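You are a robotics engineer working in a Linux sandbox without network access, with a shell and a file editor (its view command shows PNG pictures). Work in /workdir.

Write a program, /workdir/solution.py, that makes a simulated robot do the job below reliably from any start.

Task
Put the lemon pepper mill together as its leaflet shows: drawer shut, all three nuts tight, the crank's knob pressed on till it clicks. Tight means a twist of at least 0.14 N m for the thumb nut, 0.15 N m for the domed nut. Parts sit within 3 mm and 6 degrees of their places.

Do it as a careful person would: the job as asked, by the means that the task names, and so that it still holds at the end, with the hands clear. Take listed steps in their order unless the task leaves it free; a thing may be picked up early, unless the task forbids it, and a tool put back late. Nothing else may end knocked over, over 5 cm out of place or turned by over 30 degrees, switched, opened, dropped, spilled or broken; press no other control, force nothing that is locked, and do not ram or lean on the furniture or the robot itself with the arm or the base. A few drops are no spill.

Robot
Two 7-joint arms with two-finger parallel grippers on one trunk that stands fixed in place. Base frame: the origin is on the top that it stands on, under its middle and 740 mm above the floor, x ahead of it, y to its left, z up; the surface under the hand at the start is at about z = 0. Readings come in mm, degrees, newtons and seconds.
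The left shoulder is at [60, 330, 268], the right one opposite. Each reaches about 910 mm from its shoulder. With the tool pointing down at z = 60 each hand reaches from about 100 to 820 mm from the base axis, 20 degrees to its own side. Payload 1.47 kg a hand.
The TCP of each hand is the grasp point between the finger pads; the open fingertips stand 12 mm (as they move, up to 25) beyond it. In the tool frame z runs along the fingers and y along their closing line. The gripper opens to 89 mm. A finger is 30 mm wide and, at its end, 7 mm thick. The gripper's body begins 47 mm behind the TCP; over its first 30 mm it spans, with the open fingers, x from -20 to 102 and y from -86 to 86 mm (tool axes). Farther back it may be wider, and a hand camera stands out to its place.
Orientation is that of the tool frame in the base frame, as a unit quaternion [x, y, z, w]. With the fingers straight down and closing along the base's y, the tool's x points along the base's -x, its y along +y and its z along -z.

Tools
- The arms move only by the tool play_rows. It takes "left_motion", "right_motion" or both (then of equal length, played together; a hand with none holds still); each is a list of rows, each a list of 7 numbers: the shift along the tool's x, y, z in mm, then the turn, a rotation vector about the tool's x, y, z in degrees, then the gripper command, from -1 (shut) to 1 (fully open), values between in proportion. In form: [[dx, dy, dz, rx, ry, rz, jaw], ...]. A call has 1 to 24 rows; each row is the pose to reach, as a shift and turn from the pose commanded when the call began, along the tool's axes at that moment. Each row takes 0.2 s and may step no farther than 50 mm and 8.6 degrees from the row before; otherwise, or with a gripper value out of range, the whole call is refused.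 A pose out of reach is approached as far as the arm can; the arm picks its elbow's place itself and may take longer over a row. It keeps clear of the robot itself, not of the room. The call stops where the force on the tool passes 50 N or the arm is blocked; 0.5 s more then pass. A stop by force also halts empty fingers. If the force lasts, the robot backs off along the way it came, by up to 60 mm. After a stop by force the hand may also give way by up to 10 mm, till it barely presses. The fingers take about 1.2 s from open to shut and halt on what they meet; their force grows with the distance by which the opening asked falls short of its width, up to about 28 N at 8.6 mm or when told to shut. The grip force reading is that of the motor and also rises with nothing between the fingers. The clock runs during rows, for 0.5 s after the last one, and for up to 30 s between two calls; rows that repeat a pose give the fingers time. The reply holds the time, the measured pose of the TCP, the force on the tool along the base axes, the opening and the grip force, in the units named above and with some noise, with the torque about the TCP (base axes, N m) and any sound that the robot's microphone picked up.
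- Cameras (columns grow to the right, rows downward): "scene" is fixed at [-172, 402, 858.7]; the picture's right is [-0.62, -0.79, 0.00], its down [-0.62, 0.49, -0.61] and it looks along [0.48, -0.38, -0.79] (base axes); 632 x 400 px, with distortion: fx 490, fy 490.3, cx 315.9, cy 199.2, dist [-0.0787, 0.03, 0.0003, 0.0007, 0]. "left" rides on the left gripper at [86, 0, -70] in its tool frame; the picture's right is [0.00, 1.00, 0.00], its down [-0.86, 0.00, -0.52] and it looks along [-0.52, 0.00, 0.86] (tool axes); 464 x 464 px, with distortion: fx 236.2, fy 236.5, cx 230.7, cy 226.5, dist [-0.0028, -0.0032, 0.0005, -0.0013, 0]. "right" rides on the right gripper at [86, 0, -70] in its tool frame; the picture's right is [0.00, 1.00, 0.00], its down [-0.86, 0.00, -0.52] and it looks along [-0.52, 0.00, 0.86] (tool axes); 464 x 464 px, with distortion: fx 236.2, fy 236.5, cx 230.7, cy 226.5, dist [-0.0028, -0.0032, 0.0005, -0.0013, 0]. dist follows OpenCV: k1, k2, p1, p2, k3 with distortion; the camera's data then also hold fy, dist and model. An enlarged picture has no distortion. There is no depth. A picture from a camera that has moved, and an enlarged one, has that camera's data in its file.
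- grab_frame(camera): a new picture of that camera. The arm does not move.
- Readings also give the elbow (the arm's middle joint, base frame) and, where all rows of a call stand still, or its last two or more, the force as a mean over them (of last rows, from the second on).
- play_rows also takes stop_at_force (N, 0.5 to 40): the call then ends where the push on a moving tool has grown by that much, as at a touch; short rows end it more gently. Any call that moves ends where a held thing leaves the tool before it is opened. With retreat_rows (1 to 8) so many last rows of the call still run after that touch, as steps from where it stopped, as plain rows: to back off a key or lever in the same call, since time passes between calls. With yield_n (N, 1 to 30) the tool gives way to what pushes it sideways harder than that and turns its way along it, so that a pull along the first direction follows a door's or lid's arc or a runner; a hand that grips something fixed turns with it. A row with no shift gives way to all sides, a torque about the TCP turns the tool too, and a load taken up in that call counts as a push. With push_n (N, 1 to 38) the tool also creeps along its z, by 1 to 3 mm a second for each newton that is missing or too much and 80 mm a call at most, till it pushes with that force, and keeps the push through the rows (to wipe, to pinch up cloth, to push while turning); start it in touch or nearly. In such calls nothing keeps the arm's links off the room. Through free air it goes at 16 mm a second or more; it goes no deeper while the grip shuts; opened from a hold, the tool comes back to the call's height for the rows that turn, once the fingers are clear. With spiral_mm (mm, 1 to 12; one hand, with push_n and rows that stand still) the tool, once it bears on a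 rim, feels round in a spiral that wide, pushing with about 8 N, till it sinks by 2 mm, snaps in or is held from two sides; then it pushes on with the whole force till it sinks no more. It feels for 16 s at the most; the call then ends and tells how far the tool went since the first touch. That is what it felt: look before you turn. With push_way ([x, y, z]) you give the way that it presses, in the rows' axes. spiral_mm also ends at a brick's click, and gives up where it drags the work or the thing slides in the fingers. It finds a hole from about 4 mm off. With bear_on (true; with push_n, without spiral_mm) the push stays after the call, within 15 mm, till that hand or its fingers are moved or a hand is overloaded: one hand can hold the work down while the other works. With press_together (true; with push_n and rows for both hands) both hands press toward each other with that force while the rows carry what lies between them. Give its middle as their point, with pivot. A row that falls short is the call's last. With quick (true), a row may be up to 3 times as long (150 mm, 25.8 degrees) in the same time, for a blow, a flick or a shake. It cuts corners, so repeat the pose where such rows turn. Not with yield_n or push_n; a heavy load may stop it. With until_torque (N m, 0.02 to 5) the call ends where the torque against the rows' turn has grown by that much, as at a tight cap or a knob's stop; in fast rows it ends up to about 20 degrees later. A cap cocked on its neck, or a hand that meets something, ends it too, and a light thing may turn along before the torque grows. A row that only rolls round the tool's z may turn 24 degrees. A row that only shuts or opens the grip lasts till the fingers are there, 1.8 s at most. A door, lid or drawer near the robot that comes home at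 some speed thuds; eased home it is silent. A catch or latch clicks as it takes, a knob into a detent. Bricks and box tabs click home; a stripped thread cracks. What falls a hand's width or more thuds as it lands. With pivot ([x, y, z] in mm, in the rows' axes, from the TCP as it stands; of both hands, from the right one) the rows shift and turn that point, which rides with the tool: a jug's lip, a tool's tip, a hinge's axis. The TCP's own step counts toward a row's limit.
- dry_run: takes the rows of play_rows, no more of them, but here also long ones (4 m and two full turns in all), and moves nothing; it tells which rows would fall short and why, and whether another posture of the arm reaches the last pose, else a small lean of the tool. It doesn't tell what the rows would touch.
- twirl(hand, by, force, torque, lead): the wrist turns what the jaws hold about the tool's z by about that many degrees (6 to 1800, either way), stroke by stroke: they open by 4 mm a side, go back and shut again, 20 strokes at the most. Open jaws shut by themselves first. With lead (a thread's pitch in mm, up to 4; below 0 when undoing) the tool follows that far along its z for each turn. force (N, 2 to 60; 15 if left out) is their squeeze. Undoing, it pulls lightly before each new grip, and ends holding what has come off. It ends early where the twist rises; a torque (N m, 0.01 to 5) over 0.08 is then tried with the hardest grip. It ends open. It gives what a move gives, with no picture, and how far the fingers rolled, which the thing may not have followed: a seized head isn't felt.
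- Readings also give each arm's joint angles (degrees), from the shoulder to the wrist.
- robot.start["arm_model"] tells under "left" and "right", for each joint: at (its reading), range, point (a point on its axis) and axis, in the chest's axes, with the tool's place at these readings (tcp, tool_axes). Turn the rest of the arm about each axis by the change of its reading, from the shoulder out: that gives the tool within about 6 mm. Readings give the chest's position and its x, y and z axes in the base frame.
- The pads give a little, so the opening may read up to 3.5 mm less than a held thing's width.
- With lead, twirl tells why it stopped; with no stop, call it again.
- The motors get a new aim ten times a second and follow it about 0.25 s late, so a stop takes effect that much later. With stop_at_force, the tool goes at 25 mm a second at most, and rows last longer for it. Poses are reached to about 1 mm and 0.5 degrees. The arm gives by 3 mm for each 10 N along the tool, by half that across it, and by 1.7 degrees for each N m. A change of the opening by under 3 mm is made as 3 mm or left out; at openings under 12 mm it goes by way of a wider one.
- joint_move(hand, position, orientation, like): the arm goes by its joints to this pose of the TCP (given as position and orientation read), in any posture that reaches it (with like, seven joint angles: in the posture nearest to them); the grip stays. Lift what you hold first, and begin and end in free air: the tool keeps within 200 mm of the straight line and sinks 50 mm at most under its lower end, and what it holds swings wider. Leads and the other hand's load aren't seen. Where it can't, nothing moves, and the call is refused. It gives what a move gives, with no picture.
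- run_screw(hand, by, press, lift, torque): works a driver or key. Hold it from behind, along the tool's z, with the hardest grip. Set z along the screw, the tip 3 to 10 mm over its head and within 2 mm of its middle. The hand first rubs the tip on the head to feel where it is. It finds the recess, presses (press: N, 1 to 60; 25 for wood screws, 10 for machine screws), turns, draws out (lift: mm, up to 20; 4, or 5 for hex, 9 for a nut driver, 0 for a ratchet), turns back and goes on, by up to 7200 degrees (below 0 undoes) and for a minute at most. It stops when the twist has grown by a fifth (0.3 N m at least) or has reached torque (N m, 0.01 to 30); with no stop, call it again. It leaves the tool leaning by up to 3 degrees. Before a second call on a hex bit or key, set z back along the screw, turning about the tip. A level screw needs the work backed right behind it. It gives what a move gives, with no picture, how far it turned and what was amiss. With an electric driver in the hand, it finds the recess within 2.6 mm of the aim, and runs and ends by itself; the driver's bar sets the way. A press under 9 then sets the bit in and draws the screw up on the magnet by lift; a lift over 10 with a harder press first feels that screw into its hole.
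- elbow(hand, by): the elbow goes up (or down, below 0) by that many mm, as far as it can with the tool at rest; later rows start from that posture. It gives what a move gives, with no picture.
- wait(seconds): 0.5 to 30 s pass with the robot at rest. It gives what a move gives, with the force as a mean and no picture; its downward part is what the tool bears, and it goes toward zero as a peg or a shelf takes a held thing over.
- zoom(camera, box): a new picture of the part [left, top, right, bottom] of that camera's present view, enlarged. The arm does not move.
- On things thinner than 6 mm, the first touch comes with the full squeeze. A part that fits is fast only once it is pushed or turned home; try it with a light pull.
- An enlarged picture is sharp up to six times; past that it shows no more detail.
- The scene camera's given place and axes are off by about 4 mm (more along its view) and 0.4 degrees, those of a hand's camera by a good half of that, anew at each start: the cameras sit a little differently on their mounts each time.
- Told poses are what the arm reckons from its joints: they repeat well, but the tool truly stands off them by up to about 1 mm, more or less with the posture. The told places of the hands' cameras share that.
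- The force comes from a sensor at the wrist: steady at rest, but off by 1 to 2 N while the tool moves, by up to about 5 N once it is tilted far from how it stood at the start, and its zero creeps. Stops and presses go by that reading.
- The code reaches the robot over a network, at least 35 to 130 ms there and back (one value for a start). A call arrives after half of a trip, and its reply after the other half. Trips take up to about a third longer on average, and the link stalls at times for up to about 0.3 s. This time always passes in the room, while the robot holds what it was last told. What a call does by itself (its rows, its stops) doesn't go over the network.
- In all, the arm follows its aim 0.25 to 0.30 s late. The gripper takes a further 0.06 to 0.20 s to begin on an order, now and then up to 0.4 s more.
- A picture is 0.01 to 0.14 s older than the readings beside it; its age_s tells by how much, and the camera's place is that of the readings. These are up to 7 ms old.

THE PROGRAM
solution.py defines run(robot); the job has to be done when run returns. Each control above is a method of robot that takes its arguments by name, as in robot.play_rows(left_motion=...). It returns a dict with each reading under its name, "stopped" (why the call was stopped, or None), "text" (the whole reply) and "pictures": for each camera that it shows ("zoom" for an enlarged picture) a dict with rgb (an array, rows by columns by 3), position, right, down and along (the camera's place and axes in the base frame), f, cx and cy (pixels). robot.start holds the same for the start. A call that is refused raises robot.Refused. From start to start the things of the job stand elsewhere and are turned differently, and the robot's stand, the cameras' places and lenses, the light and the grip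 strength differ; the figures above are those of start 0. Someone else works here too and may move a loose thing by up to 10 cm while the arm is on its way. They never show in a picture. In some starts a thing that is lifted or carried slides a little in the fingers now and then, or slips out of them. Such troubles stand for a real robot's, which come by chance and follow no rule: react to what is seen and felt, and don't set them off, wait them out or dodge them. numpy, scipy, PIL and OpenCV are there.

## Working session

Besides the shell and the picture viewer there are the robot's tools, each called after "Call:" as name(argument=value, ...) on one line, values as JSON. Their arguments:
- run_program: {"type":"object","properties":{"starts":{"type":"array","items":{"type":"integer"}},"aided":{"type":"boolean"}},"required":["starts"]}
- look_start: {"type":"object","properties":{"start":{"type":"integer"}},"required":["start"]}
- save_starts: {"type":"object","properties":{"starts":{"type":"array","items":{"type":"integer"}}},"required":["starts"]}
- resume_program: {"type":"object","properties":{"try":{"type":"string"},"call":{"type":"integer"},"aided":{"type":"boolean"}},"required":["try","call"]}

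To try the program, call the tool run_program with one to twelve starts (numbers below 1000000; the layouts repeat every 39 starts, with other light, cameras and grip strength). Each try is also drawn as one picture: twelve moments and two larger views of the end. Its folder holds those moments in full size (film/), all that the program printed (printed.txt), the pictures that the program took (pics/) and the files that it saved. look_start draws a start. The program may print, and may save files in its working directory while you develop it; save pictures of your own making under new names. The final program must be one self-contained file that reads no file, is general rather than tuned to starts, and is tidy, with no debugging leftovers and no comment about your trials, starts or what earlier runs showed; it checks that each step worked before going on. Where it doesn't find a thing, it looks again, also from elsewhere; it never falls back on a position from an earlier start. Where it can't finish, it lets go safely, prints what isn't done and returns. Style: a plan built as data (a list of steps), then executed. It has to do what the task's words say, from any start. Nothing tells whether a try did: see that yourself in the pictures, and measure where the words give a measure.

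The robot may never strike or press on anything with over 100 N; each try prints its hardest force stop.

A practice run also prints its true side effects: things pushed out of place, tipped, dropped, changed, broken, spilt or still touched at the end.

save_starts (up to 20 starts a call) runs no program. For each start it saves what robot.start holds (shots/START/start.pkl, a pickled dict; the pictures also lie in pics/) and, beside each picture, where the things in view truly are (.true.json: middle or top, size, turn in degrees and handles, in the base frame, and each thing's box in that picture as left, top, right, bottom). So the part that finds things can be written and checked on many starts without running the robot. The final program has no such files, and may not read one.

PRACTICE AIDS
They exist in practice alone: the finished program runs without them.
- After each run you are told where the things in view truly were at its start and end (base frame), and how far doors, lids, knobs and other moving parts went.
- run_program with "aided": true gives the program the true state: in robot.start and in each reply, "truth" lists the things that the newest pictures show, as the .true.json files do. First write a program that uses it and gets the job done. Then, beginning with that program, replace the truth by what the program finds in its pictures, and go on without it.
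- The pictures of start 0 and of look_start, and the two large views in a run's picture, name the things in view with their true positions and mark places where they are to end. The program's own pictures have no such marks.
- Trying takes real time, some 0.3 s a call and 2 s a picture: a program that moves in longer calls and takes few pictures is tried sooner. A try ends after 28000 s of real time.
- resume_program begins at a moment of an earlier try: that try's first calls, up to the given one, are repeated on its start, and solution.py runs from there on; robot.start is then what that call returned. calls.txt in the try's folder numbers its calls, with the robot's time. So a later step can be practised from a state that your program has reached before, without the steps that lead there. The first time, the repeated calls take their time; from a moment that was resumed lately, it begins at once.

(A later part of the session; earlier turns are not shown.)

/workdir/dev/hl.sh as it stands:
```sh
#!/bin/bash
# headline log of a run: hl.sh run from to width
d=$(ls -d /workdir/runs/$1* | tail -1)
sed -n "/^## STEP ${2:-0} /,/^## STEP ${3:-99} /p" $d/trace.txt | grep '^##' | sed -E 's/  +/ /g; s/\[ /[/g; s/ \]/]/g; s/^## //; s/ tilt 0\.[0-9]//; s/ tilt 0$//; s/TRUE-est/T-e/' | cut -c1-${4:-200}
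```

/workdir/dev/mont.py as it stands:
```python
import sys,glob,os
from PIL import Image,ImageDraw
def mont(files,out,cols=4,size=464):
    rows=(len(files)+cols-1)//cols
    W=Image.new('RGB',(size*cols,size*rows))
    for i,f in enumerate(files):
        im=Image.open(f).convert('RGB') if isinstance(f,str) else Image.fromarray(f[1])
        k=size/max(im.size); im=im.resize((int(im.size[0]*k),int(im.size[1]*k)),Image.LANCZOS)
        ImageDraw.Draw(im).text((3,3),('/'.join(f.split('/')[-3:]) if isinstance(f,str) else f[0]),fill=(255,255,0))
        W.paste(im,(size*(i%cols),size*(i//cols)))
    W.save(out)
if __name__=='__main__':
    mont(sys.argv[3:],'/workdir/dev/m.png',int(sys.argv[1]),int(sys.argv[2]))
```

```bash
cd /workdir && sed -n 215,260p src/20_parts.py; sed -n 1,315p src/60_bench.py
```

```text
RIGHTING_LEANS = (35, -55)         # taken with one of these and put down with the other, a part makes a quarter turn


def on_its_side(kind):
    """The kind for a part that lies with its top toward +x, in a frame under its middle."""
    (radius, z), height = np.array(kind.profile).T, kind.height
    waist, rest = np.interp(height / 2, z, radius), pitched(90 + kind.sag) @ flat(z=-height / 2)
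    rest = rest.raised(-rest.carry(np.column_stack([radius, 0 * z, z]))[:, 2].min())
    along = np.linspace(3, height - 3, 3 + int(height / 10))
    sections = list(zip(rest.carry(along[:, None] * UP), np.interp(along, z, radius)))
    discs = [(x, y, 5, axis + r) for (x, _, axis), r in sections for y in np.linspace(4 - r, r - 4, 1 + int(r / 3))]
    back = joined(*[line((x, -r, axis + 0.8 * r), (x, r, axis + 0.8 * r), 5) for (x, _, axis), r in sections])
    width, tips = round(2 * waist), max(3, waist - 8)

    def aspect(eye):
        eye = rest.inverse().carry(eye)
        edges = [turned_outline(kind.profile, eye)]
        if eye[2] > height + 30 and not kind.aspect:
            edges.append(kind.edges[kind.edges[:, 0, 2] == height])
        if eye[2] < -30 and kind.underside is not None:
            edges.append(kind.underside[kind.underside[:, 0, 2] == 0])
        return rest.carry(joined(*edges))

    holds = (Hold((5, 0), (180,), width, tips, leans=RIGHTING_LEANS[:1]),
             Hold((1, 0), (0,), width, tips, leans=RIGHTING_LEANS[1:]))
    if height < 60:
        diagonal = round(np.hypot(width, height))
        holds += (Hold((0, 0), ANY_YAW, diagonal, tips, slack=diagonal - min(width, height) + 6),)
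    return Kind(kind.name, kind.tone, back, discs, Hold((0, 0), (0, 180), width, tips), holds,
                360, aspect, 0.45, rest=rest, righted=kind)


def on_its_head(kind, lying):
    """The kind for a part that stands upside down."""
    rest = flat(z=kind.height) @ pitched(180)
    return replace(kind, edges=rest.carry(kind.underside), rest=rest, righted=lying,
                   other_holds=(replace(kind.hold, tips=6, leans=RIGHTING_LEANS[:1]),))


@cache
def postures(kind):
    """The kinds for the ways in which a part may come to rest after a fall."""
    kinds = [kind, on_its_side(kind)] if kind.profile else [kind]
    return kinds if kind.underside is None else kinds + [on_its_head(*kinds)]


# ---------------------------------------------------------------- room to move

TALL = 400.0
POST = [(0, 0, 52, 50), (0, 0, 32, 108), (0, 0, 25, TALL), *discs_over(-75, 75, -26, 26, 108, 10)]


def discs_about(points, discs, margin):
    """Those discs that come within a margin of the rectangle round the points."""
    reach = discs[:, 2:3] + margin
    return discs[((discs[:, :2] + reach > points[:, :2].min(0, initial=1e6))
                  & (discs[:, :2] - reach < points[:, :2].max(0, initial=-1e6))).all(1)]


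def gap(points, discs, most=40.0):
    """The least distance of the points from the discs, up to a limit; below zero inside them."""
    for _ in range(2):
        points = points[points[:, 2] < discs[:, 3].max(initial=0) + most]
        discs = discs_about(points, discs, most)
    beside = np.hypot(points[:, :1] - discs[:, 0], points[:, 1:2] - discs[:, 1]) - discs[:, 2]
    above = points[:, 2:] - discs[:, 3]
    return float(np.where((beside > 0) & (above > 0), np.hypot(beside, above), np.maximum(beside, above)).min(initial=most))


def rise_over(points, discs):
    """How far the points have to rise to pass well over the table and the discs."""
    discs = discs_about(points, discs[discs[:, 3] < TALL], 30)
    near = np.hypot(points[:, :1] - discs[:, 0], points[:, 1:2] - discs[:, 1]) < discs[:, 2] + 30
    return float((np.where(near, discs[:, 3], 0).max(1, initial=0) - points[:, 2]).max() + 20)


@dataclass(frozen=True, eq=False)
class Grasp:
    """A hold with the tool's pose for it and the pose from which it is approached, in the part's frame."""
    hold: Hold
    tool: Pose
    above: Pose
    cost: float


@cache
def grasps_of(kind, for_fitting=False):
    """All grasps of a part. Leaning fingers hold it with their lower half; beside a wall, an edge of them will do."""
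    holds = [replace(kind.hold, leans=(0,))] if for_fitting else [*kind.other_holds, kind.hold]
    by_an_edge = {} if for_fitting else {0: (8, -8), 15: (6,), -15: (-6,)}
    grasps = []
    for rank, hold, lean in [(rank, hold, lean) for rank, hold in enumerate(holds) for lean in hold.leans]:
        (along, across, _), usual = heading(lean), -6 * np.sign(lean)
        for yaw, aside in product(hold.yaws, (usual, *by_an_edge.get(lean, ()))):
            tips = max(hold.tips, 2 + 15 * abs(across) + aside * across)
            tool = pointing_down(*hold.at, tips, yaw, lean) @ flat(aside, 0, -fingertip(hold.width))
            cost = rank / 2 + abs(lean) / 10 + hold.slack + 8 * (aside != usual)
            grasps.append(Grasp(hold, tool, tool @ flat(z=(tips - kind.height - 14) / along), cost))
    return grasps


def way_back(hand):
    """The poses by which a hand goes from before its shoulder to behind the robot."""
    return [hand.around(hand.outward * swing, distance, TALL) for swing, distance in ((20, 330), (80, 380), (140, 450))]


def viewpoints(part, yaws=ANY_YAW[::2], leans=(0,)):
    """Tool poses from which the camera looks down at a part, more or less steeply."""
    middle = part.pose.carry(part.kind.edges[:, 0].mean(0))
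    return [pointing_down(*middle, yaw, lean) @ flat(*turned([0, -slant, 0]) @ [0, 0, -distance] - CAMERA_MOUNT.at)
            for yaw, lean, slant, distance in product(yaws, leans, (24, 17, 10, 3), (135, 175, 220, 280))]


@dataclass(eq=False)
class Part:
    name: str
    kind: Kind
    pose: Pose = None
    taken_from: Pose = None
    fitted: bool = False           # it is in the mill
    handled: bool = False          # a hand has been at it since it was last seen at rest, so it may have fallen

    @property
    def discs(self):
        return self.kind.discs_at(self.pose)


# ---------------------------------------------------------------- the bench

SURVEY = {"right": [(-10, 310), (20, 450), (35, 300), (45, 500), (75, 290)],
          "left": [(100, 330), (60, 300), (55, 540), (28, 470), (15, 300), (-5, 440), (-25, 300), (-35, 470), (-68, 290)]}


class Bench:
    """What is known of the table, and the moves of the hands over it. One hand works while the other is parked."""

    def __init__(self, robot, parts):
        self.robot, self.parts = robot, parts
        self.box = self.part("box")
        self.hands = [Hand(robot, side) for side in SURVEY]
        self.hand = None
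        self.robot_discs = np.array(POST + [(*hand.shoulder[:2], radius, top) for hand in self.hands
                                            for radius, top in ((68, 14), (52, TALL))], float)
        self.clutter = np.zeros((0, 4))
        self.on_table = np.zeros(GRID.shape[:2], bool)
        self.kept_free = np.zeros((0, 3))
        self.helper = None
        self.mishaps = []          # the hands and their poses at the troubles of the present step
        self.surveys = 0
        self.in_doubt = False

    def part(self, name):
        return next(part for part in self.parts if part.name == name)

    def other(self, hand):
        return self.hands[hand is self.hands[0]]

    def fitters(self):
        """The hands whose cameras are known well enough for fitting parts."""
        return [hand for hand in self.hands if hand.mount_error.any()]

    def loose_parts(self):
        return [part for part in self.parts if not part.fitted and part is not self.box]

    def obstacles(self, *without):
        discs = [part.discs for part in self.parts if part.pose and part not in without and part is not self.hand.load]
        if self.helper:
            points = self.helper.pose.carry(gripper_points(0))
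            discs.append(np.insert(points, 2, 4.0, axis=1))
        return np.concatenate([self.robot_discs, self.clutter, *discs])

    def stands_on_table(self, points):
        cells = np.round((points[:, :2] - GRID[0, 0]) / CELL).astype(int)
        return (cells >= 0).all() and (cells < GRID.shape[:2]).all() and self.on_table[tuple(cells.T)].all()

    # moving through free air

    def route(self, goal):
        """Poses that lead the working hand round the robot and over all else to a goal."""
        hand, start = self.hand, self.hand.aim
        if length(goal.at - start.at) < 8 and length(turn_of(start.axes.T @ goal.axes)) < 8:
            return [goal]
        wrists = [(pose.carry([0, 0, -WRIST_BEHIND]) - hand.shoulder)[:2] for pose in (start, goal)]
        first, last = (np.array([*wrist, pose.at[2], bearing(wrist), hand.roll_at(pose), pose.dip])
                       for wrist, pose in zip(wrists, (start, goal)))
        count = int(np.clip(np.abs((last - first) / [35, 35, 80, 8, 18, 10]).max(), 1, 18))
        poses = [start]
        for x, y, z, swing, roll, lean in np.linspace(first, last, count + 2)[1:-1]:
            inward = WRIST_BEHIND * heading(lean)[1] * heading(roll)[0]
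            wrist = hand.shoulder + max(230, 220 + inward, np.hypot(x, y)) * heading(swing)
            for post in (np.zeros(3), self.other(hand).shoulder):
                if abs(wrist[1] - post[1]) < 170:
                    wrist[0] = max(wrist[0], post[0] + np.sqrt(170 ** 2 - (wrist[1] - post[1]) ** 2))
            pose = pointing_down(*wrist, bearing(wrist - hand.shoulder) - 180 - roll, lean) @ flat(z=WRIST_BEHIND)
            poses.append(pose.at_height(z))
        points, discs = hand.shape(), self.obstacles()
        heights = np.array([pose.at[2] + max(0, rise_over(pose.carry(points), discs)) for pose in poses])
        needs = np.pad([z * (z > pose.at[2]) for z, pose in zip(heights, poses)], 1)
        heights = np.max([heights, needs[:-2], needs[2:]], axis=0)
        heights = np.minimum(np.maximum.accumulate(heights), np.maximum.accumulate(heights[::-1])[::-1])
        return [pose.at_height(z) for pose, z in zip(poses, heights)] + [goal]

    def travel(self, goal, *then):
        """Go to a goal, if the arm can do that and go on from there. Returns whether it can."""
        route = self.route(goal)
        if not self.hand.can_follow(route + list(then)):
            return False
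        self.hand.move(*route)
        return True

    def go_to_best(self, choices):
        """Travel to the cheapest choice (cost, hand, poses, ...) that an arm can follow, and return it."""
        def whole_cost(choice):
            cost, hand, poses = choice[:3]
            return cost + 2 * (hand is not self.hand) + 2.5 * sum(
                hand is unlucky and length(pose.at - poses[0].at) < 70 and abs(wrap(pose.yaw - poses[0].yaw)) < 40
                for unlucky, pose in self.mishaps)

        choices = sorted(choices, key=whole_cost)
        for hand in dict.fromkeys(choice[1] for choice in choices):
            self.use(hand)
            for choice in [choice for choice in choices if choice[1] is hand][:25]:
                if self.travel(*choice[2]):
                    return choice
        return None

    def use(self, hand):
        """Park the working hand behind the robot and bring out this one."""
        if hand is self.hand:
            return
        if self.hand and self.hand is not self.helper:
            self.park(self.hand)
        if hand is not self.helper:
            self.hand = self.helper
            try:
                for pose in way_back(hand)[1::-1]:
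                    hand.swing(pose)
            except self.robot.Refused:
                self.park(hand)
                raise
        self.hand = hand

    def turn_to(self, part, hands):
        """Work with that one of the hands which is best placed for a part."""
        self.use(min(hands, key=lambda hand: abs(length((part.pose.at - hand.shoulder)[:2]) - 420) - 120 * (hand is self.hand)))

    def withdraw(self):
        """Bring the working hand high before its own shoulder; it rises last if the other arm is in the way."""
        hand = self.hand
        goal = way_back(hand)[0]
        if not self.travel(goal):
            hand.move(*self.route(goal.at_height(max(150, hand.aim.at[2]))), goal)

    def park(self, hand):
        if hand is self.hand:
            self.withdraw()
        for pose in way_back(hand)[2 if hand.pose.at[0] < 0 else 1:]:
            hand.swing(pose)

    def clear_the_view(self):
        for hand in self.hands:
            hand.move(hand.aim.at_height(TALL))
        for hand in self.hands:
            turn = hand.outward * max(0, 20 - hand.outward * bearing(hand.aim.at - hand.shoulder))
            pivot = flat(*hand.shoulder)
            hand.move(*[pivot @ flat(yaw=share * turn) @ pivot.inverse() @ hand.aim for share in np.linspace(0.2, 1, 5)])
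        for hand in self.hands:
            self.park(hand)

    # looking

    def survey(self):
        """Pictures of the whole table from above, from other places each time."""
        shift, views = (0, 12, -8)[self.surveys % 3], {}
        self.surveys += 1
        for hand in self.hands:
            self.use(hand)
            hand.open_to(FULL_OPENING)
            views[hand] = [hand.overview() for swing, distance in SURVEY[hand.side]
                           if self.travel(hand.around(swing - hand.outward * shift, distance + 3 * shift, 350))]
            hand.table_tone = tone_of_table(views[hand])
            for view in views[hand]:
                tell_table(view, hand.table_tone)
        return views

    def find(self, views, part):
        """Look for a part in the views wherever no other one is. Returns whether it was found."""
        others = [other.discs for other in self.parts if other.pose and other is not part and not other.fitted]
        pose = find(views, part.kind, ~cells_near(np.concatenate([self.robot_discs[:1], *others]), 6))
        if pose and part is self.box and part.pose and abs(wrap(pose.yaw - part.pose.yaw)) > 90:
            pose = pose @ BOX.twisted(180)
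        if pose:
            self.update(part, pose)
        return pose is not None

    def make_out(self, part):
        """Tell from a close picture how a part has come to rest. Returns whether it is there at all."""
        upright = part.kind.upright
        size = max(np.abs(kind.contour()[:, :2] - upright.middle).max() for kind in postures(upright))
        spot = Part(part.name, replace(upright, edges=circle(*upright.middle, 0.7 * upright.height, size)), part.pose)
        self.turn_to(spot, self.hands)
        self.look_from(viewpoints(spot, leans=(0, 25)), spot)
        view = self.hand.look_at(spot.pose.carry(joined(spot.kind.edges, circle(*upright.middle, 0, size))), 15)
        fits = []
        for kind in postures(upright):
            edges_at = partial(self.edges_seen, replace(part, kind=kind))
            for yaw in range(0, 360, (15 if kind.righted else 180) if kind.symmetry == 360 else 360):
                guess = spot.pose @ kind.twisted(yaw)
                fits += [(kind, *search_upright(view, kind, edges_at, guess, reach)) for reach in (5, 10)]
            if best_of(fits)[2] > 0.72:
                break
        part.kind, part.pose, quality = best_of(fits)
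        log('made out', part.name, postures(upright).index(part.kind), np.array([max([0] + [q for k, _, q in fits if k is kind]) for kind in postures(upright)]))  # DEV
        note_fit(view, part, self.edges_seen(part, part.pose), part.pose, quality)  # DEV
        part.handled = quality < min(0.58, upright.clarity + 0.1)
        return not part.handled

    def track_down(self, views, part):
        """Look closely at the places where a part may have fallen, on the table or on the box, till it is seen."""
        others = [other.discs for other in self.parts if other.pose and other is not part and other is not self.box]
        free, on_box = ~cells_near(np.concatenate([self.robot_discs[:1], *others]), 3), cells_near(self.box.discs, 0)
        places = [(np.inf, part.kind, part.pose)] if part.pose else []
        for kind, (floor, cells) in product(postures(part.kind), ((0, ~on_box), (BOX_TOP, on_box))):
            places += [(score, kind, pose) for score, pose in sightings(views, kind, free & cells, floor)]
        while places:
            _, part.kind, part.pose = max(places, key=lambda place: place[0])
            places = [place for place in places if length(place[2].at - part.pose.at) > 6]
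            with suppress(OutOfSight):
                if self.make_out(part):
                    return
        part.pose = None

    def map_table(self, views):
        known = [part.discs for part in self.parts if part.pose]
        self.on_table, self.clutter = map_table(views, np.concatenate([self.robot_discs, *known]))

    def take_stock(self):
        """Find the box and every loose part, and map what else stands on the table."""
        if self.box.pose:
            self.turn_to(self.box, self.fitters() or self.hands)
        in_place = self.box.pose and self.still_there(self.box)
        seen_by = self.survey()
        views = sum(seen_by.values(), [])
        for part in self.loose_parts():
            part.kind, part.pose, part.handled = part.kind.upright, None, part.handled or bool(part.kind.righted)
        if not in_place and not self.find(views, self.box):
            raise Surprise("the mill box is nowhere to be seen")
        self.map_table(views)
        if not self.fitters():
            for hand in self.hands[::-1]:
                self.calibrate(hand)
                for view in seen_by[hand]:
                    view.correct(hand.mount_error)
        unclear = [part for part in sorted(self.loose_parts(), key=lambda part: part.handled)
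                   if not self.find(views, part) or part.handled or part.kind is DRAWER]    # its two ends look alike
        self.map_table(views)
        for part in unclear:
            self.track_down(views, part)
            self.map_table(views)
```

```bash
cd /workdir && dev/hl.sh 053_start24 3 17 170 | grep -v '^DRY\|^find' | head -150
```

```text
STEP 3 set the ring burr in t: 375.1 cpu 45
take knob right (0, 0) lean 0 cost 8.3
fit knob [214.54 282.32 0.] yaw 0.0 q 0.48 n 58 moved [1.46 -2.92 0.] 0.0 T-e [-1.54 1.68 0.] dyaw 0.0
TROUBLE set the ring burr in the knob is not where it was
fit box [349.77 473.67 0.] yaw -117.5 q 0.98 n 136 moved [-0.07 -0.15 0.] -0.0 T-e [0.23 0.33 0.] dyaw 0.5
made out knob 0 [1. 0.]
fit knob [212.66 283.21 0.] yaw 0.0 q 1.00 n 38 moved [0. 0. 0.] 0.0 T-e [0.34 0.79 0.] dyaw 0.0
take ring burr left (0, 0) lean 0 cost 8.7
fit ring burr [-3.91 562.27 0.] yaw 0.0 q 0.04 n 72 moved [-3.62 0.15 0.] 0.0 T-e [-23.09 -55.27 0.] dyaw 0.0
TROUBLE set the ring burr in the ring burr is not where it was
fit box [349.91 473.25 0.] yaw -117.6 q 0.99 n 136 moved [0.14 -0.42 0.] -0.0 T-e [0.09 0.75 0.] dyaw 0.6
made out ring burr 0 [0.92 0. 0.]
fit ring burr [-27.06 507.54 0.] yaw 0.0 q 0.92 n 72 moved [0. 0. 0.] 0.0 T-e [0.06 -0.54 0.] dyaw 0.0
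take ring burr left (0, 0) lean 15 cost 10.2
fit ring burr [-26.28 506.79 0.] yaw 0.0 q 0.88 n 72 moved [0.78 -0.76 0.] 0.0 T-e [-0.72 0.21 0.] dyaw 0.0
fit ring burr [-25.93 507.06 0.] yaw 0.0 q 0.72 n 72 moved [0.35 0.27 0.] 0.0 T-e [-1.07 -0.06 0.] dyaw 0.0
fit ring burr [239.9 59.17 0.] yaw 30.0 q 1.00 n 72 moved [-0.1 -0.83 0.] 0.0 T-e [0.1 -0.17 0.] dyaw 0.0
take ring burr left (0, 0) lean 0 cost 7.3
fit ring burr [239.12 58.97 0.] yaw 30.0 q 0.88 n 72 moved [-0.78 -0.19 0.] 0.0 T-e [0.88 0.03 0.] dyaw 0.0
fit ring burr [238.78 58.76 0.] yaw 30.0 q 0.67 n 72 moved [-0.35 -0.21 0.] 0.0 T-e [1.22 0.24 0.] dyaw 0.0
fit box [350.19 473.46 0.] yaw -117.5 q 0.99 n 136 moved [0.27 0.21 0.] 0.1 T-e [-0.19 0.54 0.] dyaw 0.5
fit ring burr [349.26 472.89 118.7] yaw 92.6 q 0.65 n 72 moved [-0.37 -0.61 -0.] 0.0 T-e [0.74 1.11 0.3] dyaw 0.0
height 15.999528870560894 True
fit ring burr [349.53 472.83 72.] yaw 92.6 q 0.74 n 72 moved [-0.13 -0.16 -0.] 0.0 T-e [0.47 1.17 0.] dyaw 0.0
height 16.60092198442058 True
fit ring burr [350.07 473.51 72.6] yaw 92.6 q 0.74 n 72 moved [0.05 -0.03 -0.] 0.0 T-e [0.93 1.49 0.4] dyaw 0.0
height -0.5991573434006696 True
fit ring burr [349.54 473.52 56.] yaw 92.5 q 0.99 n 72 moved [0.47 0.91 0.] 0.0 T-e [0.46 0.48 0.] dyaw 0.0
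STEP 4 set the shaft in t: 739.6 cpu 63
take shaft left (0, 0) lean 0 cost 7.4
fit shaft [463.66 60.41 0.] yaw 39.1 q 0.96 n 109 moved [-4.33 -1.75 0.] 42.3 T-e [0.34 0.59 0.] dyaw 1.9
take shaft left (0, 0) lean 0 cost 7.3
fit shaft [463.63 60.65 0.] yaw 41.0 q 0.88 n 109 moved [-0.03 0.24 0.] 1.9 T-e [0.37 0.35 0.] dyaw -0.0
fit shaft [463.4 60.58 0.] yaw 41.7 q 0.90 n 107 moved [-0.23 -0.07 0.] 0.6 T-e [0.6 0.42 0.] dyaw -0.7
fit box [349.95 473.33 0.] yaw -117.5 q 0.98 n 101 moved [-0.24 -0.13 0.] 0.0 T-e [0.05 0.67 0.] dyaw 0.5
SLID [-0.69 0.11 3.64] [0. 1.56 2.89]
fit shaft [350.27 475.45 124.49] yaw 150.8 tilt 1.6 q 0.92 n 104 moved [1.06 1.13 -3.71] -1.8 T-e [-1.27 -1.45 0.51] dyaw 1.2
height -0.2223053357397049 True
fit shaft [349.19 471.67 56.] yaw 156.6 q 0.90 n 105 moved [-1.34 -1.7 0.] 4.1 T-e [-0.19 1.33 0.] dyaw -3.6
fit shaft [349.06 471.77 56.] yaw 154.9 q 0.89 n 94 moved [-1.47 -1.6 0.] 2.4 T-e [-0.06 1.23 0.] dyaw -1.9
STEP 5 set the hopper on t: 789.4 cpu 65
take hopper left (0, 0) lean 0 cost 7.3
fit hopper [403.12 658.64 0.] yaw 23.3 q 0.88 n 176 moved [1.01 -1.04 0.] 0.2 T-e [-0.12 0.36 0.] dyaw 0.7
fit hopper [403.34 658.29 0.] yaw 23.3 q 0.78 n 176 moved [0.23 -0.34 0.] -0.0 T-e [-0.34 0.71 0.] dyaw -0.3
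TROUBLE set the hopper on the left hand was stopped: stopped in row 1 (left hand): the held thing left the tool; the commanded pose is now the measured one
fit box [349.72 473.62 0.] yaw -117.5 q 0.98 n 99 moved [-0.22 0.29 0.] -0.1 T-e [0.28 0.38 0.] dyaw 0.5
made out hopper 0 [0.91]
fit hopper [403.58 658.66 0.] yaw 23.8 q 0.91 n 176 moved [0. 0. 0.] 0.0 T-e [-0.58 0.34 0.] dyaw 0.2
take hopper left (0, 0) lean 0 cost 8.7
fit hopper [403.72 658.68 0.] yaw 23.8 q 0.89 n 176 moved [0.14 0.02 0.] 0.0 T-e [-0.72 0.32 0.] dyaw 0.2
fit hopper [404.03 658.89 0.] yaw 23.9 q 0.86 n 173 moved [0.31 0.21 0.] 0.1 T-e [-1.03 0.11 0.] dyaw 0.1
fit box [350.1 473.52 0.] yaw -117.6 q 0.93 n 81 moved [0.38 -0.1 0.] -0.1 T-e [-0.1 0.48 0.] dyaw 0.6
fit hopper [350.3 473.6 193.3] yaw -114.8 q 0.85 n 167 moved [0.14 0.08 -0.] 2.9 T-e [-0.3 0.4 -0.3] dyaw 0.8
height 7.501311585286402 True
fit hopper [349.66 473.61 81.5] yaw -118.0 q 0.81 n 123 moved [-0.6 -0.02 -0.] -0.2 T-e [0.34 0.39 0.5] dyaw 1.0
height -0.3996506183386117 True
fit hopper [350.28 473.54 74.] yaw -117.1 q 0.90 n 126 moved [0.22 0.23 0.] 0.5 T-e [-0.28 0.46 0.] dyaw 0.1
STEP 6 set the first thumb nut on t: 963.4 cpu 71
take first thumb nut right (0, 0) lean 15 cost 9.2
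fit first thumb nut [118.13 193.92 0.] yaw 0.0 q 0.38 n 56 moved [-4.24 -3.35 0.] 0.0 T-e [2.87 2.08 0.] dyaw 0.0
TROUBLE set the first thumb nut on the first thumb nut is not where it was
fit box [349.92 473.65 0.] yaw -117.5 q 1.00 n 76 moved [-0.18 0.14 0.] 0.1 T-e [0.08 0.35 0.] dyaw 0.5
made out first thumb nut 0 [0.46 0.44 0.36]
fit first thumb nut [122.42 198.3 0.] yaw 0.0 q 0.46 n 56 moved [0. 0. 0.] 0.0 T-e [-1.42 -2.3 0.] dyaw 0.0
TROUBLE set the first thumb nut on the first thumb nut is nowhere to be seen
fit box [349.89 473.45 0.] yaw -117.5 q 1.00 n 72 moved [-0.04 -0.2 0.] 0.0 T-e [0.11 0.55 0.] dyaw 0.5
made out first thumb nut 0 [0.48 0.43 0.36]
fit first thumb nut [119.4 198.07 0.] yaw 0.0 q 0.48 n 56 moved [0. 0. 0.] 0.0 T-e [1.6 -2.07 0.] dyaw 0.0
TROUBLE set the first thumb nut on the first thumb nut is nowhere to be seen
fit box [349.73 473.59 0.] yaw -117.5 q 1.00 n 75 moved [-0.15 0.14 0.] -0.0 T-e [0.27 0.41 0.] dyaw 0.5
made out first thumb nut 0 [0.98 0. 0.]
fit first thumb nut [262.57 166.96 0.] yaw 0.0 q 0.98 n 56 moved [0. 0. 0.] 0.0 T-e [0.43 1.04 0.] dyaw 0.0
take first thumb nut left (0, 0) lean 0 cost 7.5
fit first thumb nut [262.7 167.5 0.] yaw 0.0 q 0.98 n 56 moved [0.13 0.55 0.] 0.0 T-e [0.3 0.5 0.] dyaw 0.0
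fit first thumb nut [262.54 167.53 0.] yaw 0.0 q 0.98 n 56 moved [-0.16 0.03 0.] 0.0 T-e [1.46 0.47 0.] dyaw 0.0
fit box [350.5 473.39 0.] yaw -117.5 q 1.00 n 86 moved [0.77 -0.2 0.] 0.0 T-e [-0.5 0.61 0.] dyaw 0.5
fit first thumb nut [321.19 417.99 133.3] yaw 77.7 q 1.00 n 56 moved [0.06 0.14 -0.] 0.0 T-e [-0.19 1.01 -0.3] dyaw 0.0
height 2.400032285609214 True
fit first thumb nut [321.97 418.19 86.4] yaw 77.7 q 1.00 n 56 moved [0.03 0.02 -0.] 0.0 T-e [0.03 0.81 -0.4] dyaw 0.0
height 2.699871910880887 True
fit first thumb nut [321.98 418.13 86.7] yaw 77.2 q 1.00 n 56 moved [-0.08 -0.1 -0.] 0.0 T-e [0.02 0.87 0.3] dyaw 0.0 tilt 1
height -0.09882865291892529 True
fit first thumb nut [320.82 418.3 84.] yaw 77.5 q 1.00 n 56 moved [0.06 0.4 0.] 0.0 T-e [0.18 0.7 0.] dyaw 0.0
STEP 7 tighten the first thumb nut t: 1440.7 cpu 104
fit first thumb nut [320.98 418.32 84.] yaw 77.5 q 0.93 n 56 moved [0.17 0.02 0.] 0.0 T-e [0.02 0.68 0.] dyaw 0.0
wrench first thumb nut [-0. -0.07 0.08 0.1 0.2 0.26 0.3 0.23 0.17 0.1 -0. -0.04 0.08 0.35] -0.02
wrench first thumb nut [0.22 0.17 0.13 0.07 -0.03 -0.03 0.35 0.28 0.2 0.13 0.08 -0.01 -0.11 0.32] -0.02
fit first thumb nut [320.54 418. 78.] yaw 77.5 q 0.98 n 56 moved [-0.44 -0.31 0.] 0.0 T-e [-0.54 1. 0.] dyaw 0.0
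STEP 8 set the second thumb nut on t: 1612.3 cpu 105
take second thumb nut right (0, 0) lean 15 cost 9.2
fit second thumb nut [117.98 193.75 0.] yaw 0.0 q 0.36 n 56 moved [-3.42 -4.67 0.] 0.0 T-e [3.02 2.25 0.] dyaw 0.0
TROUBLE set the second thumb nut on the second thumb nut is not where it was
fit box [349.57 473.44 0.] yaw -118.0 q 1.00 n 77 moved [-0.93 0.05 0.] -0.5 T-e [-0.57 0.56 0.] dyaw -0.0
made out second thumb nut 0 [0.45 0.44 0.36]
fit second thumb nut [122.12 197.76 0.] yaw 0.0 q 0.45 n 56 moved [0. 0. 0.] 0.0 T-e [-1.12 -1.76 0.] dyaw 0.0
TROUBLE set the second thumb nut on the second thumb nut is nowhere to be seen
fit box [349.52 473.35 0.] yaw -118.0 q 1.00 n 68 moved [-0.04 -0.09 0.] 0.0 T-e [-0.52 0.65 0.] dyaw -0.0
made out second thumb nut 0 [0.48 0.44 0.36]
fit second thumb nut [119.46 198.15 0.] yaw 0.0 q 0.48 n 56 moved [0. 0. 0.] 0.0 T-e [1.54 -2.15 0.] dyaw 0.0
TROUBLE set the second thumb nut on the second thumb nut is nowhere to be seen
fit box [349.18 473.25 0.] yaw -118.1 q 0.96 n 73 moved [-0.34 -0.1 0.] -0.1 T-e [-0.18 0.75 0.] dyaw 0.1
made out second thumb nut 0 [0.46 0.38 0.36]
fit second thumb nut [122.81 197.43 0.] yaw 0.0 q 0.46 n 56 moved [0. 0. 0.] 0.0 T-e [-1.81 -1.43 0.] dyaw 0.0
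TROUBLE set the second thumb nut on the second thumb nut is nowhere to be seen
fit box [349.76 473.26 0.] yaw -118.0 q 1.00 n 69 moved [0.58 0.01 0.] 0.1 T-e [-0.76 0.74 0.] dyaw -0.0
made out second thumb nut 1 [0.5 0.61 0.36]
fit second thumb nut [123.35 195.23 0.] yaw -109.3 q 0.61 n 122 moved [0. 0. 0.] 0.0 
take second thumb nut right (0, 0) lean 0 cost 11.1
fit second thumb nut [123.48 195.31 0.] yaw -115.4 q 0.64 n 120 moved [0.14 0.08 0.] -6.1 
fit second thumb nut [212.39 178.96 0.] yaw -119.3 q 0.62 n 120 moved [2.39 -1.04 0.] -3.7 
take second thumb nut right (1, 0) lean -55 cost 15.8
fit second thumb nut [211.79 178.21 0.] yaw -131.8 q 0.43 n 124 moved [-0.61 -0.74 0.] -12.6 
TROUBLE set the second thumb nut on the second thumb nut is not where it was
fit box [349.64 473.25 0.] yaw -118.1 q 1.00 n 74 moved [-0.12 -0.01 0.] -0.1 T-e [-0.64 0.75 0.] dyaw 0.1
made out second thumb nut 0 [0.95 0. 0.]
fit second thumb nut [209.71 178.96 0.] yaw 0.0 q 0.95 n 56 moved [0. 0. 0.] 0.0 T-e [0.29 1.04 0.] dyaw 0.0
take second thumb nut right (0, 0) lean 0 cost 7.3
fit second thumb nut [212.93 178.07 0.] yaw 0.0 q 0.48 n 56 moved [3.22 -0.89 0.] 0.0 T-e [-2.93 1.93 0.] dyaw 0.0
TROUBLE set the second thumb nut on the second thumb nut is not where it was
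fit box [349.51 473.59 0.] yaw -118.0 q 0.99 n 73 moved [-0.13 0.34 0.] 0.1 T-e [-0.51 0.41 0.] dyaw -0.0
made out second thumb nut 0 [0.95 0. 0.]
fit second thumb nut [209.84 179.28 0.] yaw 0.0 q 0.95 n 56 moved [0. 0. 0.] 0.0 T-e [0.16 0.72 0.] dyaw 0.0
take second thumb nut right (0, 0) lean 0 cost 7.5
fit second thumb nut [208.63 176.72 0.] yaw 0.0 q 0.48 n 56 moved [-1.21 -2.56 0.] 0.0 T-e [1.37 3.28 0.] dyaw 0.0
TROUBLE set the second thumb nut on the second thumb nut is not where it was
fit box [349.37 473.42 0.] yaw -118.0 q 1.00 n 68 moved [-0.14 -0.17 0.] 0.0 T-e [-0.37 0.58 0.] dyaw -0.0
made out second thumb nut 0 [0.96 0. 0.]
fit second thumb nut [209.56 179.14 0.] yaw 0.0 q 0.96 n 56 moved [0. 0. 0.] 0.0 T-e [0.44 0.86 0.] dyaw 0.0
take second thumb nut left (0, 0) lean 15 cost 9.6
fit second thumb nut [209.01 179.98 0.] yaw 0.0 q 1.00 n 56 moved [-0.55 0.83 0.] 0.0 T-e [0.99 0.02 0.] dyaw 0.0
fit second thumb nut [207.91 180.52 0.] yaw 0.0 q 1.00 n 56 moved [-1.1 0.55 0.] 0.0 T-e [1.09 -0.52 0.] dyaw 0.0
fit second thumb nut [225.15 164.46 0.] yaw -0.1 q 1.00 n 56 moved [0.15 -0.54 0.] 0.0 T-e [0.85 0.54 0.] dyaw 0.0
take second thumb nut left (0, 0) lean 0 cost 9.4
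fit second thumb nut [225.39 164.3 0.] yaw -0.1 q 0.98 n 56 moved [0.24 -0.15 0.] 0.0 T-e [0.61 0.7 0.] dyaw 0.0
fit second thumb nut [224.83 164.74 0.] yaw -0.1 q 1.00 n 56 moved [-0.56 0.44 0.] 0.0 T-e [1.17 0.26 0.] dyaw 0.0
fit box [349.42 473.18 0.] yaw -118.0 q 1.00 n 85 moved [0.05 -0.24 0.] -0.0 T-e [-0.42 0.82 0.] dyaw 0.0
fit second thumb nut [378.18 526.96 132.41] yaw 107.0 q 0.95 n 56 moved [-0.17 -0.92 0.01] 0.0 T-e [-0.18 2.04 0.59] dyaw 0.0
height 1.5035395242882856 True
fit second thumb nut [378.39 527.64 85.5] yaw 107.0 q 0.96 n 56 moved [0.01 0.02 -0.] 0.0 T-e [-0.39 1.36 0.5] dyaw 0.0
height 1.8057514791659912 True
fit second thumb nut [378.42 527.6 85.81] yaw 107.0 q 0.96 n 56 moved [0.06 0.05 -0.] 0.0 T-e [0.58 1.4 1.19] dyaw 0.0
height -0.8990277576870227 True
fit second thumb nut [378.77 527.68 84.] yaw 107.0 q 0.96 n 56 moved [0.51 0.81 0.] 0.0 T-e [-0.77 0.32 0.] dyaw 0.0
STEP 9 tighten the second thumb nut t: 2746.4 cpu 184
fit second thumb nut [378.58 527.61 84.] yaw 107.0 q 0.98 n 56 moved [-0.19 -0.07 0.] 0.0 T-e [-0.58 0.39 0.] dyaw 0.0
wrench second thumb nut [-0.03 -0.01 0.13 0.21 0.31 0.27 0.16 0.15 0.05 0.01 -0.1 0.1 0.21 0.17] -0.01
wrench second thumb nut [0.15 0.12 0.06 -0.03 0.07 0.26 0.18 0.18 0.12 0.07 -0. 0.05 0.36 0.23] -0.02
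fit second thumb nut [378.48 527.8 78.] yaw 107.0 q 1.00 n 56 moved [-0.1 0.18 0.] 0.0 T-e [-0.48 0.2 0.] dyaw 0.0
STEP 10 set the collar on t: 2921.2 cpu 185
take collar left (0, 0) lean 0 cost 9.7
```

```bash
cd /workdir && d=runs/053_start24; grep -n 'calibrated' $d/trace.txt | cut -c1-300; grep -B3 'fit second thumb nut \[ *212.93\|fit first thumb nut \[ *118.13\|fit knob \[ *214.54\|fit second thumb nut \[ *208.63\|fit second thumb nut \[ *209.71\|fit first thumb nut \[ *122.42' $d/trace.txt | cut -c1-160; cat src/30_vision.py
```

```text
78:## calibrated left [ 0.17 -1.02  4.74  0.13  0.06  0.06] [349.61 384.13   0.  ] yaw -72.1 tilt 0.0 [np.float64(0.9411764705882353), np.float64(0.7224264705882353)]
t: 402.6 r open_to<take<take_anyhow<take_as_offered [213.1 285.3  73.4] yaw -90.2 F [ 0.5 -0.2 -0.8] T [0.   0.06 0.02] w 46.1 j [ 51  47  35  82 -30  60   2] 
t: 403.7 r rest<measure<take<take_anyhow [213.2 285.3  73.4] yaw -90.2 F [ 0.5 -0.3 -0.8] T [0.02 0.07 0.02] w 46.1 j [ 51  47  35  82 -30  60   2] 
PIC v036_measure
## fit knob [214.54 282.32   0.  ] yaw 0.0 tilt 0.0 q 0.48 n 58 moved [ 1.46 -2.92  0.  ] 0.0 TRUE-est [-1.54  1.68  0.  ] dyaw 0.0 tilt 0
--
t: 985.4 r open_to<take<take_anyhow<take_as_offered [130.  197.7  55.6] yaw 180.0 F [ 0.3 -0.4 -0.6] T [ 0.07  0.04 -0.01] w 38.4 j [ 36  37  46 110 -16  46  88
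t: 986.5 r rest<measure<take<take_anyhow [129.9 197.6  55.6] yaw 180.0 F [ 0.3 -0.5 -0.6] T [ 0.08  0.04 -0.02] w 38.4 j [ 36  37  46 110 -16  46  88] 
PIC v111_measure
## fit first thumb nut [118.13 193.92   0.  ] yaw 0.0 tilt 0.0 q 0.38 n 56 moved [-4.24 -3.35  0.  ] 0.0 TRUE-est [2.87 2.08 0.  ] dyaw 0.0 tilt 0
--
t: 1125.3 r rest<make_out<track_down<take_stock [162.  127.8  75.9] yaw -60.3 F [-0.3  0.  -0.3] T [ 0.   -0.05  0.  ] w 88.8 j [ 39  17  39 128 -16  40 -31] 
PIC v127_make_out
## made out first thumb nut 0 [0.46 0.44 0.36]
## fit first thumb nut [122.42 198.3    0.  ] yaw 0.0 tilt 0.0 q 0.46 n 56 moved [0. 0. 0.] 0.0 TRUE-est [-1.42 -2.3   0.  ] dyaw 0.0 tilt 0
--
t: 2370.2 l rest<make_out<track_down<take_stock [173.  112.2  76.6] yaw -120.1 F [ 0.6  0.2 -0.5] T [-0.03  0.05  0.  ] w 88.8 j [ 18 -43  54 169  46  50  90] 
PIC v252_make_out
## made out second thumb nut 0 [0.95 0.   0.  ]
## fit second thumb nut [209.71 178.96   0.  ] yaw 0.0 tilt 0.0 q 0.95 n 56 moved [0. 0. 0.] 0.0 TRUE-est [0.29 1.04 0.  ] dyaw 0.0 tilt 0
--
t: 2395.0 r open_to<take<take_anyhow<take_as_offered [209.6 179.2  54.7] yaw -74.8 F [-0.7  0.2 -0.5] T [ 0.   -0.08 -0.03] w 38.1 j [ 41  30  35 113 -24  44 -1
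t: 2396.2 r rest<measure<take<take_anyhow [209.7 179.3  54.8] yaw -74.8 F [-0.7  0.2 -0.4] T [ 0.   -0.09 -0.03] w 38.1 j [ 41  30  35 113 -24  44 -15] 
PIC v253_measure
## fit second thumb nut [212.93 178.07   0.  ] yaw 0.0 tilt 0.0 q 0.48 n 56 moved [ 3.22 -0.89  0.  ] 0.0 TRUE-est [-2.93  1.93  0.  ] dyaw 0.0 tilt 0
--
t: 2544.8 r open_to<take<take_anyhow<take_as_offered [210.4 179.5  54.8] yaw -164.9 F [-0.6  0.2 -0.1] T [-0.01 -0.06  0.01] w 37.6 j [ 33  34  44 112 -33  47  
t: 2545.9 r rest<measure<take<take_anyhow [210.3 179.4  54.6] yaw -164.9 F [-0.5  0.1  0. ] T [ 0.   -0.05  0.  ] w 37.6 j [ 33  34  44 112 -33  47  81] 
PIC v270_measure
## fit second thumb nut [208.63 176.72   0.  ] yaw 0.0 tilt 0.0 q 0.48 n 56 moved [-1.21 -2.56  0.  ] 0.0 TRUE-est [1.37 3.28 0.  ] dyaw 0.0 tilt 0


# ---------------------------------------------------------------- measuring in pictures

class View:
    """An undistorted picture and the pose of the camera that took it."""

    def __init__(self, picture, told, mount_error):
        self.rgb = picture["rgb"]
        self.focal = picture["f"]
        self.middle = np.array([picture["cx"], picture["cy"]])
        self.told = told
        self.correct(mount_error)
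        red, green, blue = cv2.split(np.log(self.rgb.astype(np.float32) + 12))
        self.tones = cv2.merge([cv2.GaussianBlur((red + green + blue) / 3, (0, 0), 0.9),
                                cv2.GaussianBlur(red - green, (0, 0), 1.2),
                                cv2.GaussianBlur(blue - green, (0, 0), 1.2)])

    def correct(self, mount_error):
        self.camera = self.told @ Pose(mount_error[:3], turned(mount_error[3:]))

    def project(self, points):
        seen = (points - self.camera.at) @ self.camera.axes
        return self.middle + self.focal * seen[..., :2] / np.maximum(seen[..., 2:], 1.0)

    def shows(self, pixels, border=3):
        return ((pixels > border) & (pixels < np.array(self.rgb.shape[1::-1]) - 1 - border)).all(-1)

    def glares(self, pixels):
        """Which of the pixels are too bright to show an edge."""
        columns, rows = np.clip(pixels.astype(int), 0, np.array(self.rgb.shape[1::-1]) - 1).T
        return self.rgb[rows, columns].min(1) > 235

    def sample(self, pixels):
        """Brightness, redness and blueness (all logarithmic) at an array of rows of pixels."""
        return cv2.remap(self.tones, pixels.astype(np.float32), None, cv2.INTER_LINEAR,
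                         borderMode=cv2.BORDER_REPLICATE)

    def scale(self, point):
        """Pixels for each mm at a point."""
        return self.focal / max(1.0, (point - self.camera.at) @ self.camera.axes[:, 2])

    def nearest_edges(self, edges, reach):
        """For each sample of the edges: the best edge within reach (pixels), its normal, whether there is one."""
        pixels = self.project(edges)
        spot, along = pixels[:, 0], pixels[:, 1] - pixels[:, 0]
        along /= np.linalg.norm(along, axis=1, keepdims=True) + 1e-9
        normal = along[:, ::-1] * [1, -1]
        steps = np.arange(-np.ceil(reach) - 1.5, np.ceil(reach) + 1.6, 0.5)
        track = spot[:, None] + steps[None, :, None] * normal[:, None]
        tones = sum(self.sample(track + k * along[:, None]) for k in (-2, 0, 2)) / 3
        slope = np.linalg.norm((tones[:, 4:] - tones[:, :-4]) * TONE_WEIGHTS, axis=2)
        before, here, after, steps = slope[:, :-2], slope[:, 1:-1], slope[:, 2:], steps[3:-3]
        worth = ((here >= before) & (here > after) & (here > 0.05)) * np.sqrt(here) * np.exp(-0.5 * (steps / reach) ** 2)
        best = np.arange(len(spot)), worth.argmax(1)
        found = (worth[best] > 0) & self.shows(spot)
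        bend = np.minimum(before[best] - 2 * here[best] + after[best], -1e-6)
        offset = np.where(found, steps[best[1]] + 0.25 * (before[best] - after[best]) / bend, 0)
        return spot + offset[:, None] * normal, normal, found

    def contrast_across(self, edges):
        """How much the picture differs between the two sides of the edges."""
        spot, normal, found = self.nearest_edges(edges, 2.0)
        sides = self.sample(spot[:, None] + [[-4], [4]] * normal[:, None])
        return float(np.mean(found * np.minimum(0.8, np.linalg.norm((sides[:, 0] - sides[:, 1]) * TONE_WEIGHTS, axis=1))))


TONE_WEIGHTS = np.array([1.0, 2.0, 1.2], np.float32)


def fit(views, model, spread, reach):
    """Find the values for which model(values), a list of edges for each view, lies on the pictures' edges.

    The values start at zero and are expected within their spread; reach is the search range in mm.
    Returns them with the share of the visible samples that ended on an edge.
    """
    stiffness = 1 / np.array(spread, float) ** 2
    values = np.zeros(len(spread))
    scales = [view.scale(edges[:, 0].mean(0)) for view, edges in zip(views, model(values))]
    for span in np.geomspace(reach, 0.4, 6):
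        shown = model(values)
        reaches = [max(2.0, span * scale) for scale in scales]
        hits = [view.nearest_edges(edges, r) for view, edges, r in zip(views, shown, reaches)]
        goal, normal, found = (np.concatenate(column) for column in zip(*hits))
        slack = np.concatenate([np.full(len(edges), r / 3) for edges, r in zip(shown, reaches)])

        def misses(trial):
            pixels = [view.project(edges[:, 0]) for view, edges in zip(views, model(trial))]
            return ((np.concatenate(pixels) - goal) * normal).sum(1)

        miss = misses(values)
        slopes = np.stack([(misses(values + 0.01 * unit) - miss) / 0.01 for unit in np.eye(len(values))], 1)
        change = np.zeros(len(values))
        for soft in (3, 3, 2, 2, 1, 1, 1, 1):
            weighted = slopes.T * found / (1 + ((miss + slopes @ change) / (soft * slack)) ** 2) ** 2
            change = -np.linalg.solve(weighted @ slopes + np.diag(stiffness), weighted @ miss + stiffness * values)
        values = values + change
    spots = [(view, view.project(edges[:, 0])) for view, edges in zip(views, model(values))]
    visible = np.concatenate([view.shows(pixels) & ~view.glares(pixels) for view, pixels in spots])
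    on_edge = found & (np.abs(misses(values)) < 2 * slack)
    return values, on_edge.sum() / max((visible | on_edge).sum(), 0.6 * len(visible))


def fit_pose(views, edges, guess, spread, reach):
    """The pose of a part near a guess, and how well it fits. Edges are given for each view.

    The spread tells how far off the guess may be along and about the part's own axes.
    """
    free = np.flatnonzero(spread)

    def pose(values):
        change = np.zeros(6)
        change[free] = values
        return guess @ Pose(change[:3], turned(change[3:]))

    values, quality = fit(views, lambda trial: list(map(pose(trial).carry, edges)), np.array(spread)[free], reach)
    return pose(values), quality


def best_of(fits):
    return max(fits, key=lambda fitted: fitted[-1])


def fit_upright(view, kind, edges, guess, reach):
    """The pose of a part whose height is known, and how well it fits."""
    return fit_pose([view], [edges], guess, (5, 5, 0, 0, 0, 10 if kind.symmetry else 0), reach)


def search_upright(view, kind, edges_at, guess, reach):
    """The best of the fits from guesses all round one, for a single fit may catch on the wrong edges.

    The function edges_at gives the edges to be seen of the part in a pose.
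    """
    def tried(edges, start, reach):
        pose, quality = fit_upright(view, kind, edges, start, reach)
        return pose, quality, quality ** 4 * view.contrast_across(pose.carry(edges))

    def round_about(pose, jump):
        edges = edges_at(pose)
        return [tried(edges, pose, jump)] + [tried(edges, pose @ flat(*jump * heading(way)), jump / 2)
                                             for way in range(0, 360, 60)]

    twists = {0: [0], 90: [0, -18, 18, -36, 36]}.get(kind.symmetry, [0, -5, 5])
    best = best_of(fitted for twist in twists for fitted in round_about(guess @ flat(yaw=twist), 0.7 * reach))
    pose, quality, _ = best_of([best, *round_about(best[0], 2.0), *round_about(guess, 1.5)])
    twist = wrap(pose.yaw - guess.yaw)
    return pose @ flat(yaw=wrap(twist, kind.symmetry or 360) - twist), quality


def fit_mount(views, edges, guess):
    """The error of the camera's mount, from pictures of one upright part taken from several sides."""
    def model(values):
        for view in views:
            view.correct(values[3:])
        return [(guess @ flat(values[0], values[1], 0, values[2])).carry(edges)] * len(views)

    values, quality = fit(views, model, [5, 5, 5, 2, 2, 2, 0.25, 0.25, 0.25], 9.0)
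    return values[3:], guess @ flat(values[0], values[1], 0, values[2]), quality
```

```bash
cd /workdir && d=runs/053_start24; python3 dev/L.py 3 400 $d/v036_measure.pkl $d/v111_measure.pkl $d/v127_make_out.pkl $d/v252_make_out.pkl $d/v253_measure.pkl $d/v270_measure.pkl; cat dev/L.py
```

```text
import glob,sys,pickle,re,os
sys.path.insert(0,'/workdir/dev')
from mont import mont
exec(''.join(open(f).read() for f in sorted(glob.glob('/workdir/src/[0-9]*.py'))))
def log(*a):
    if VERBOSE: print('##',*a)
VERBOSE=False
def trace(h): pass
def loadv(f,err=None):
    d=pickle.load(open(f,'rb')); v=View(d['shot'],Pose(*d['told']),d['err'] if err is None else err); v.d=d; v.name='/'.join(f.split('/')[-2:])[:-4]; v.tool=Pose(*d['tool']); return v
def rundir(n): return sorted(glob.glob('/workdir/runs/%03d_*'%int(n)))[0]
def over(v,edges,col=(255,0,0)):
    im=cv2.resize(v.rgb,None,fx=2,fy=2,interpolation=cv2.INTER_CUBIC)
    for p in v.project(edges[:,0]):
        if abs(p).max()<1e4: cv2.circle(im,tuple(int(a) for a in np.round((p*2+.5)*16)),28,col,-1,cv2.LINE_AA,4)
    return (v.name,im)
import json
def layout(s):
    T={}
    for f in glob.glob(f'/workdir/shots/{s%39}/pics/*.true.json'):
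        for t in json.load(open(f))['things']: T[(t['name'],tuple(t['centre']))]=t
    return list(T.values())
def truths(views):
    T={}
    for v in views:
        for t in v.d['truth'] or []: T[(t['name'],tuple(np.round(np.array(t['centre'][:2])/1000+0.0003,1)) if t['name'] in('thumb nut','leaflet') else 0)]=t
    return list(T.values())
if __name__=='__main__':
    cols,size=int(sys.argv[1]),int(sys.argv[2])
    ims=[]
    for f in sys.argv[3:]:
        v=loadv(f); e=re.sub(r'v(\d+)_\w+.pkl',r'e\1.pkl',f)
        ims.append(over(v,pickle.load(open(e,'rb'))) if os.path.exists(e) else (v.name,v.rgb))
    mont(ims,'/workdir/dev/m.png',cols,size)
```

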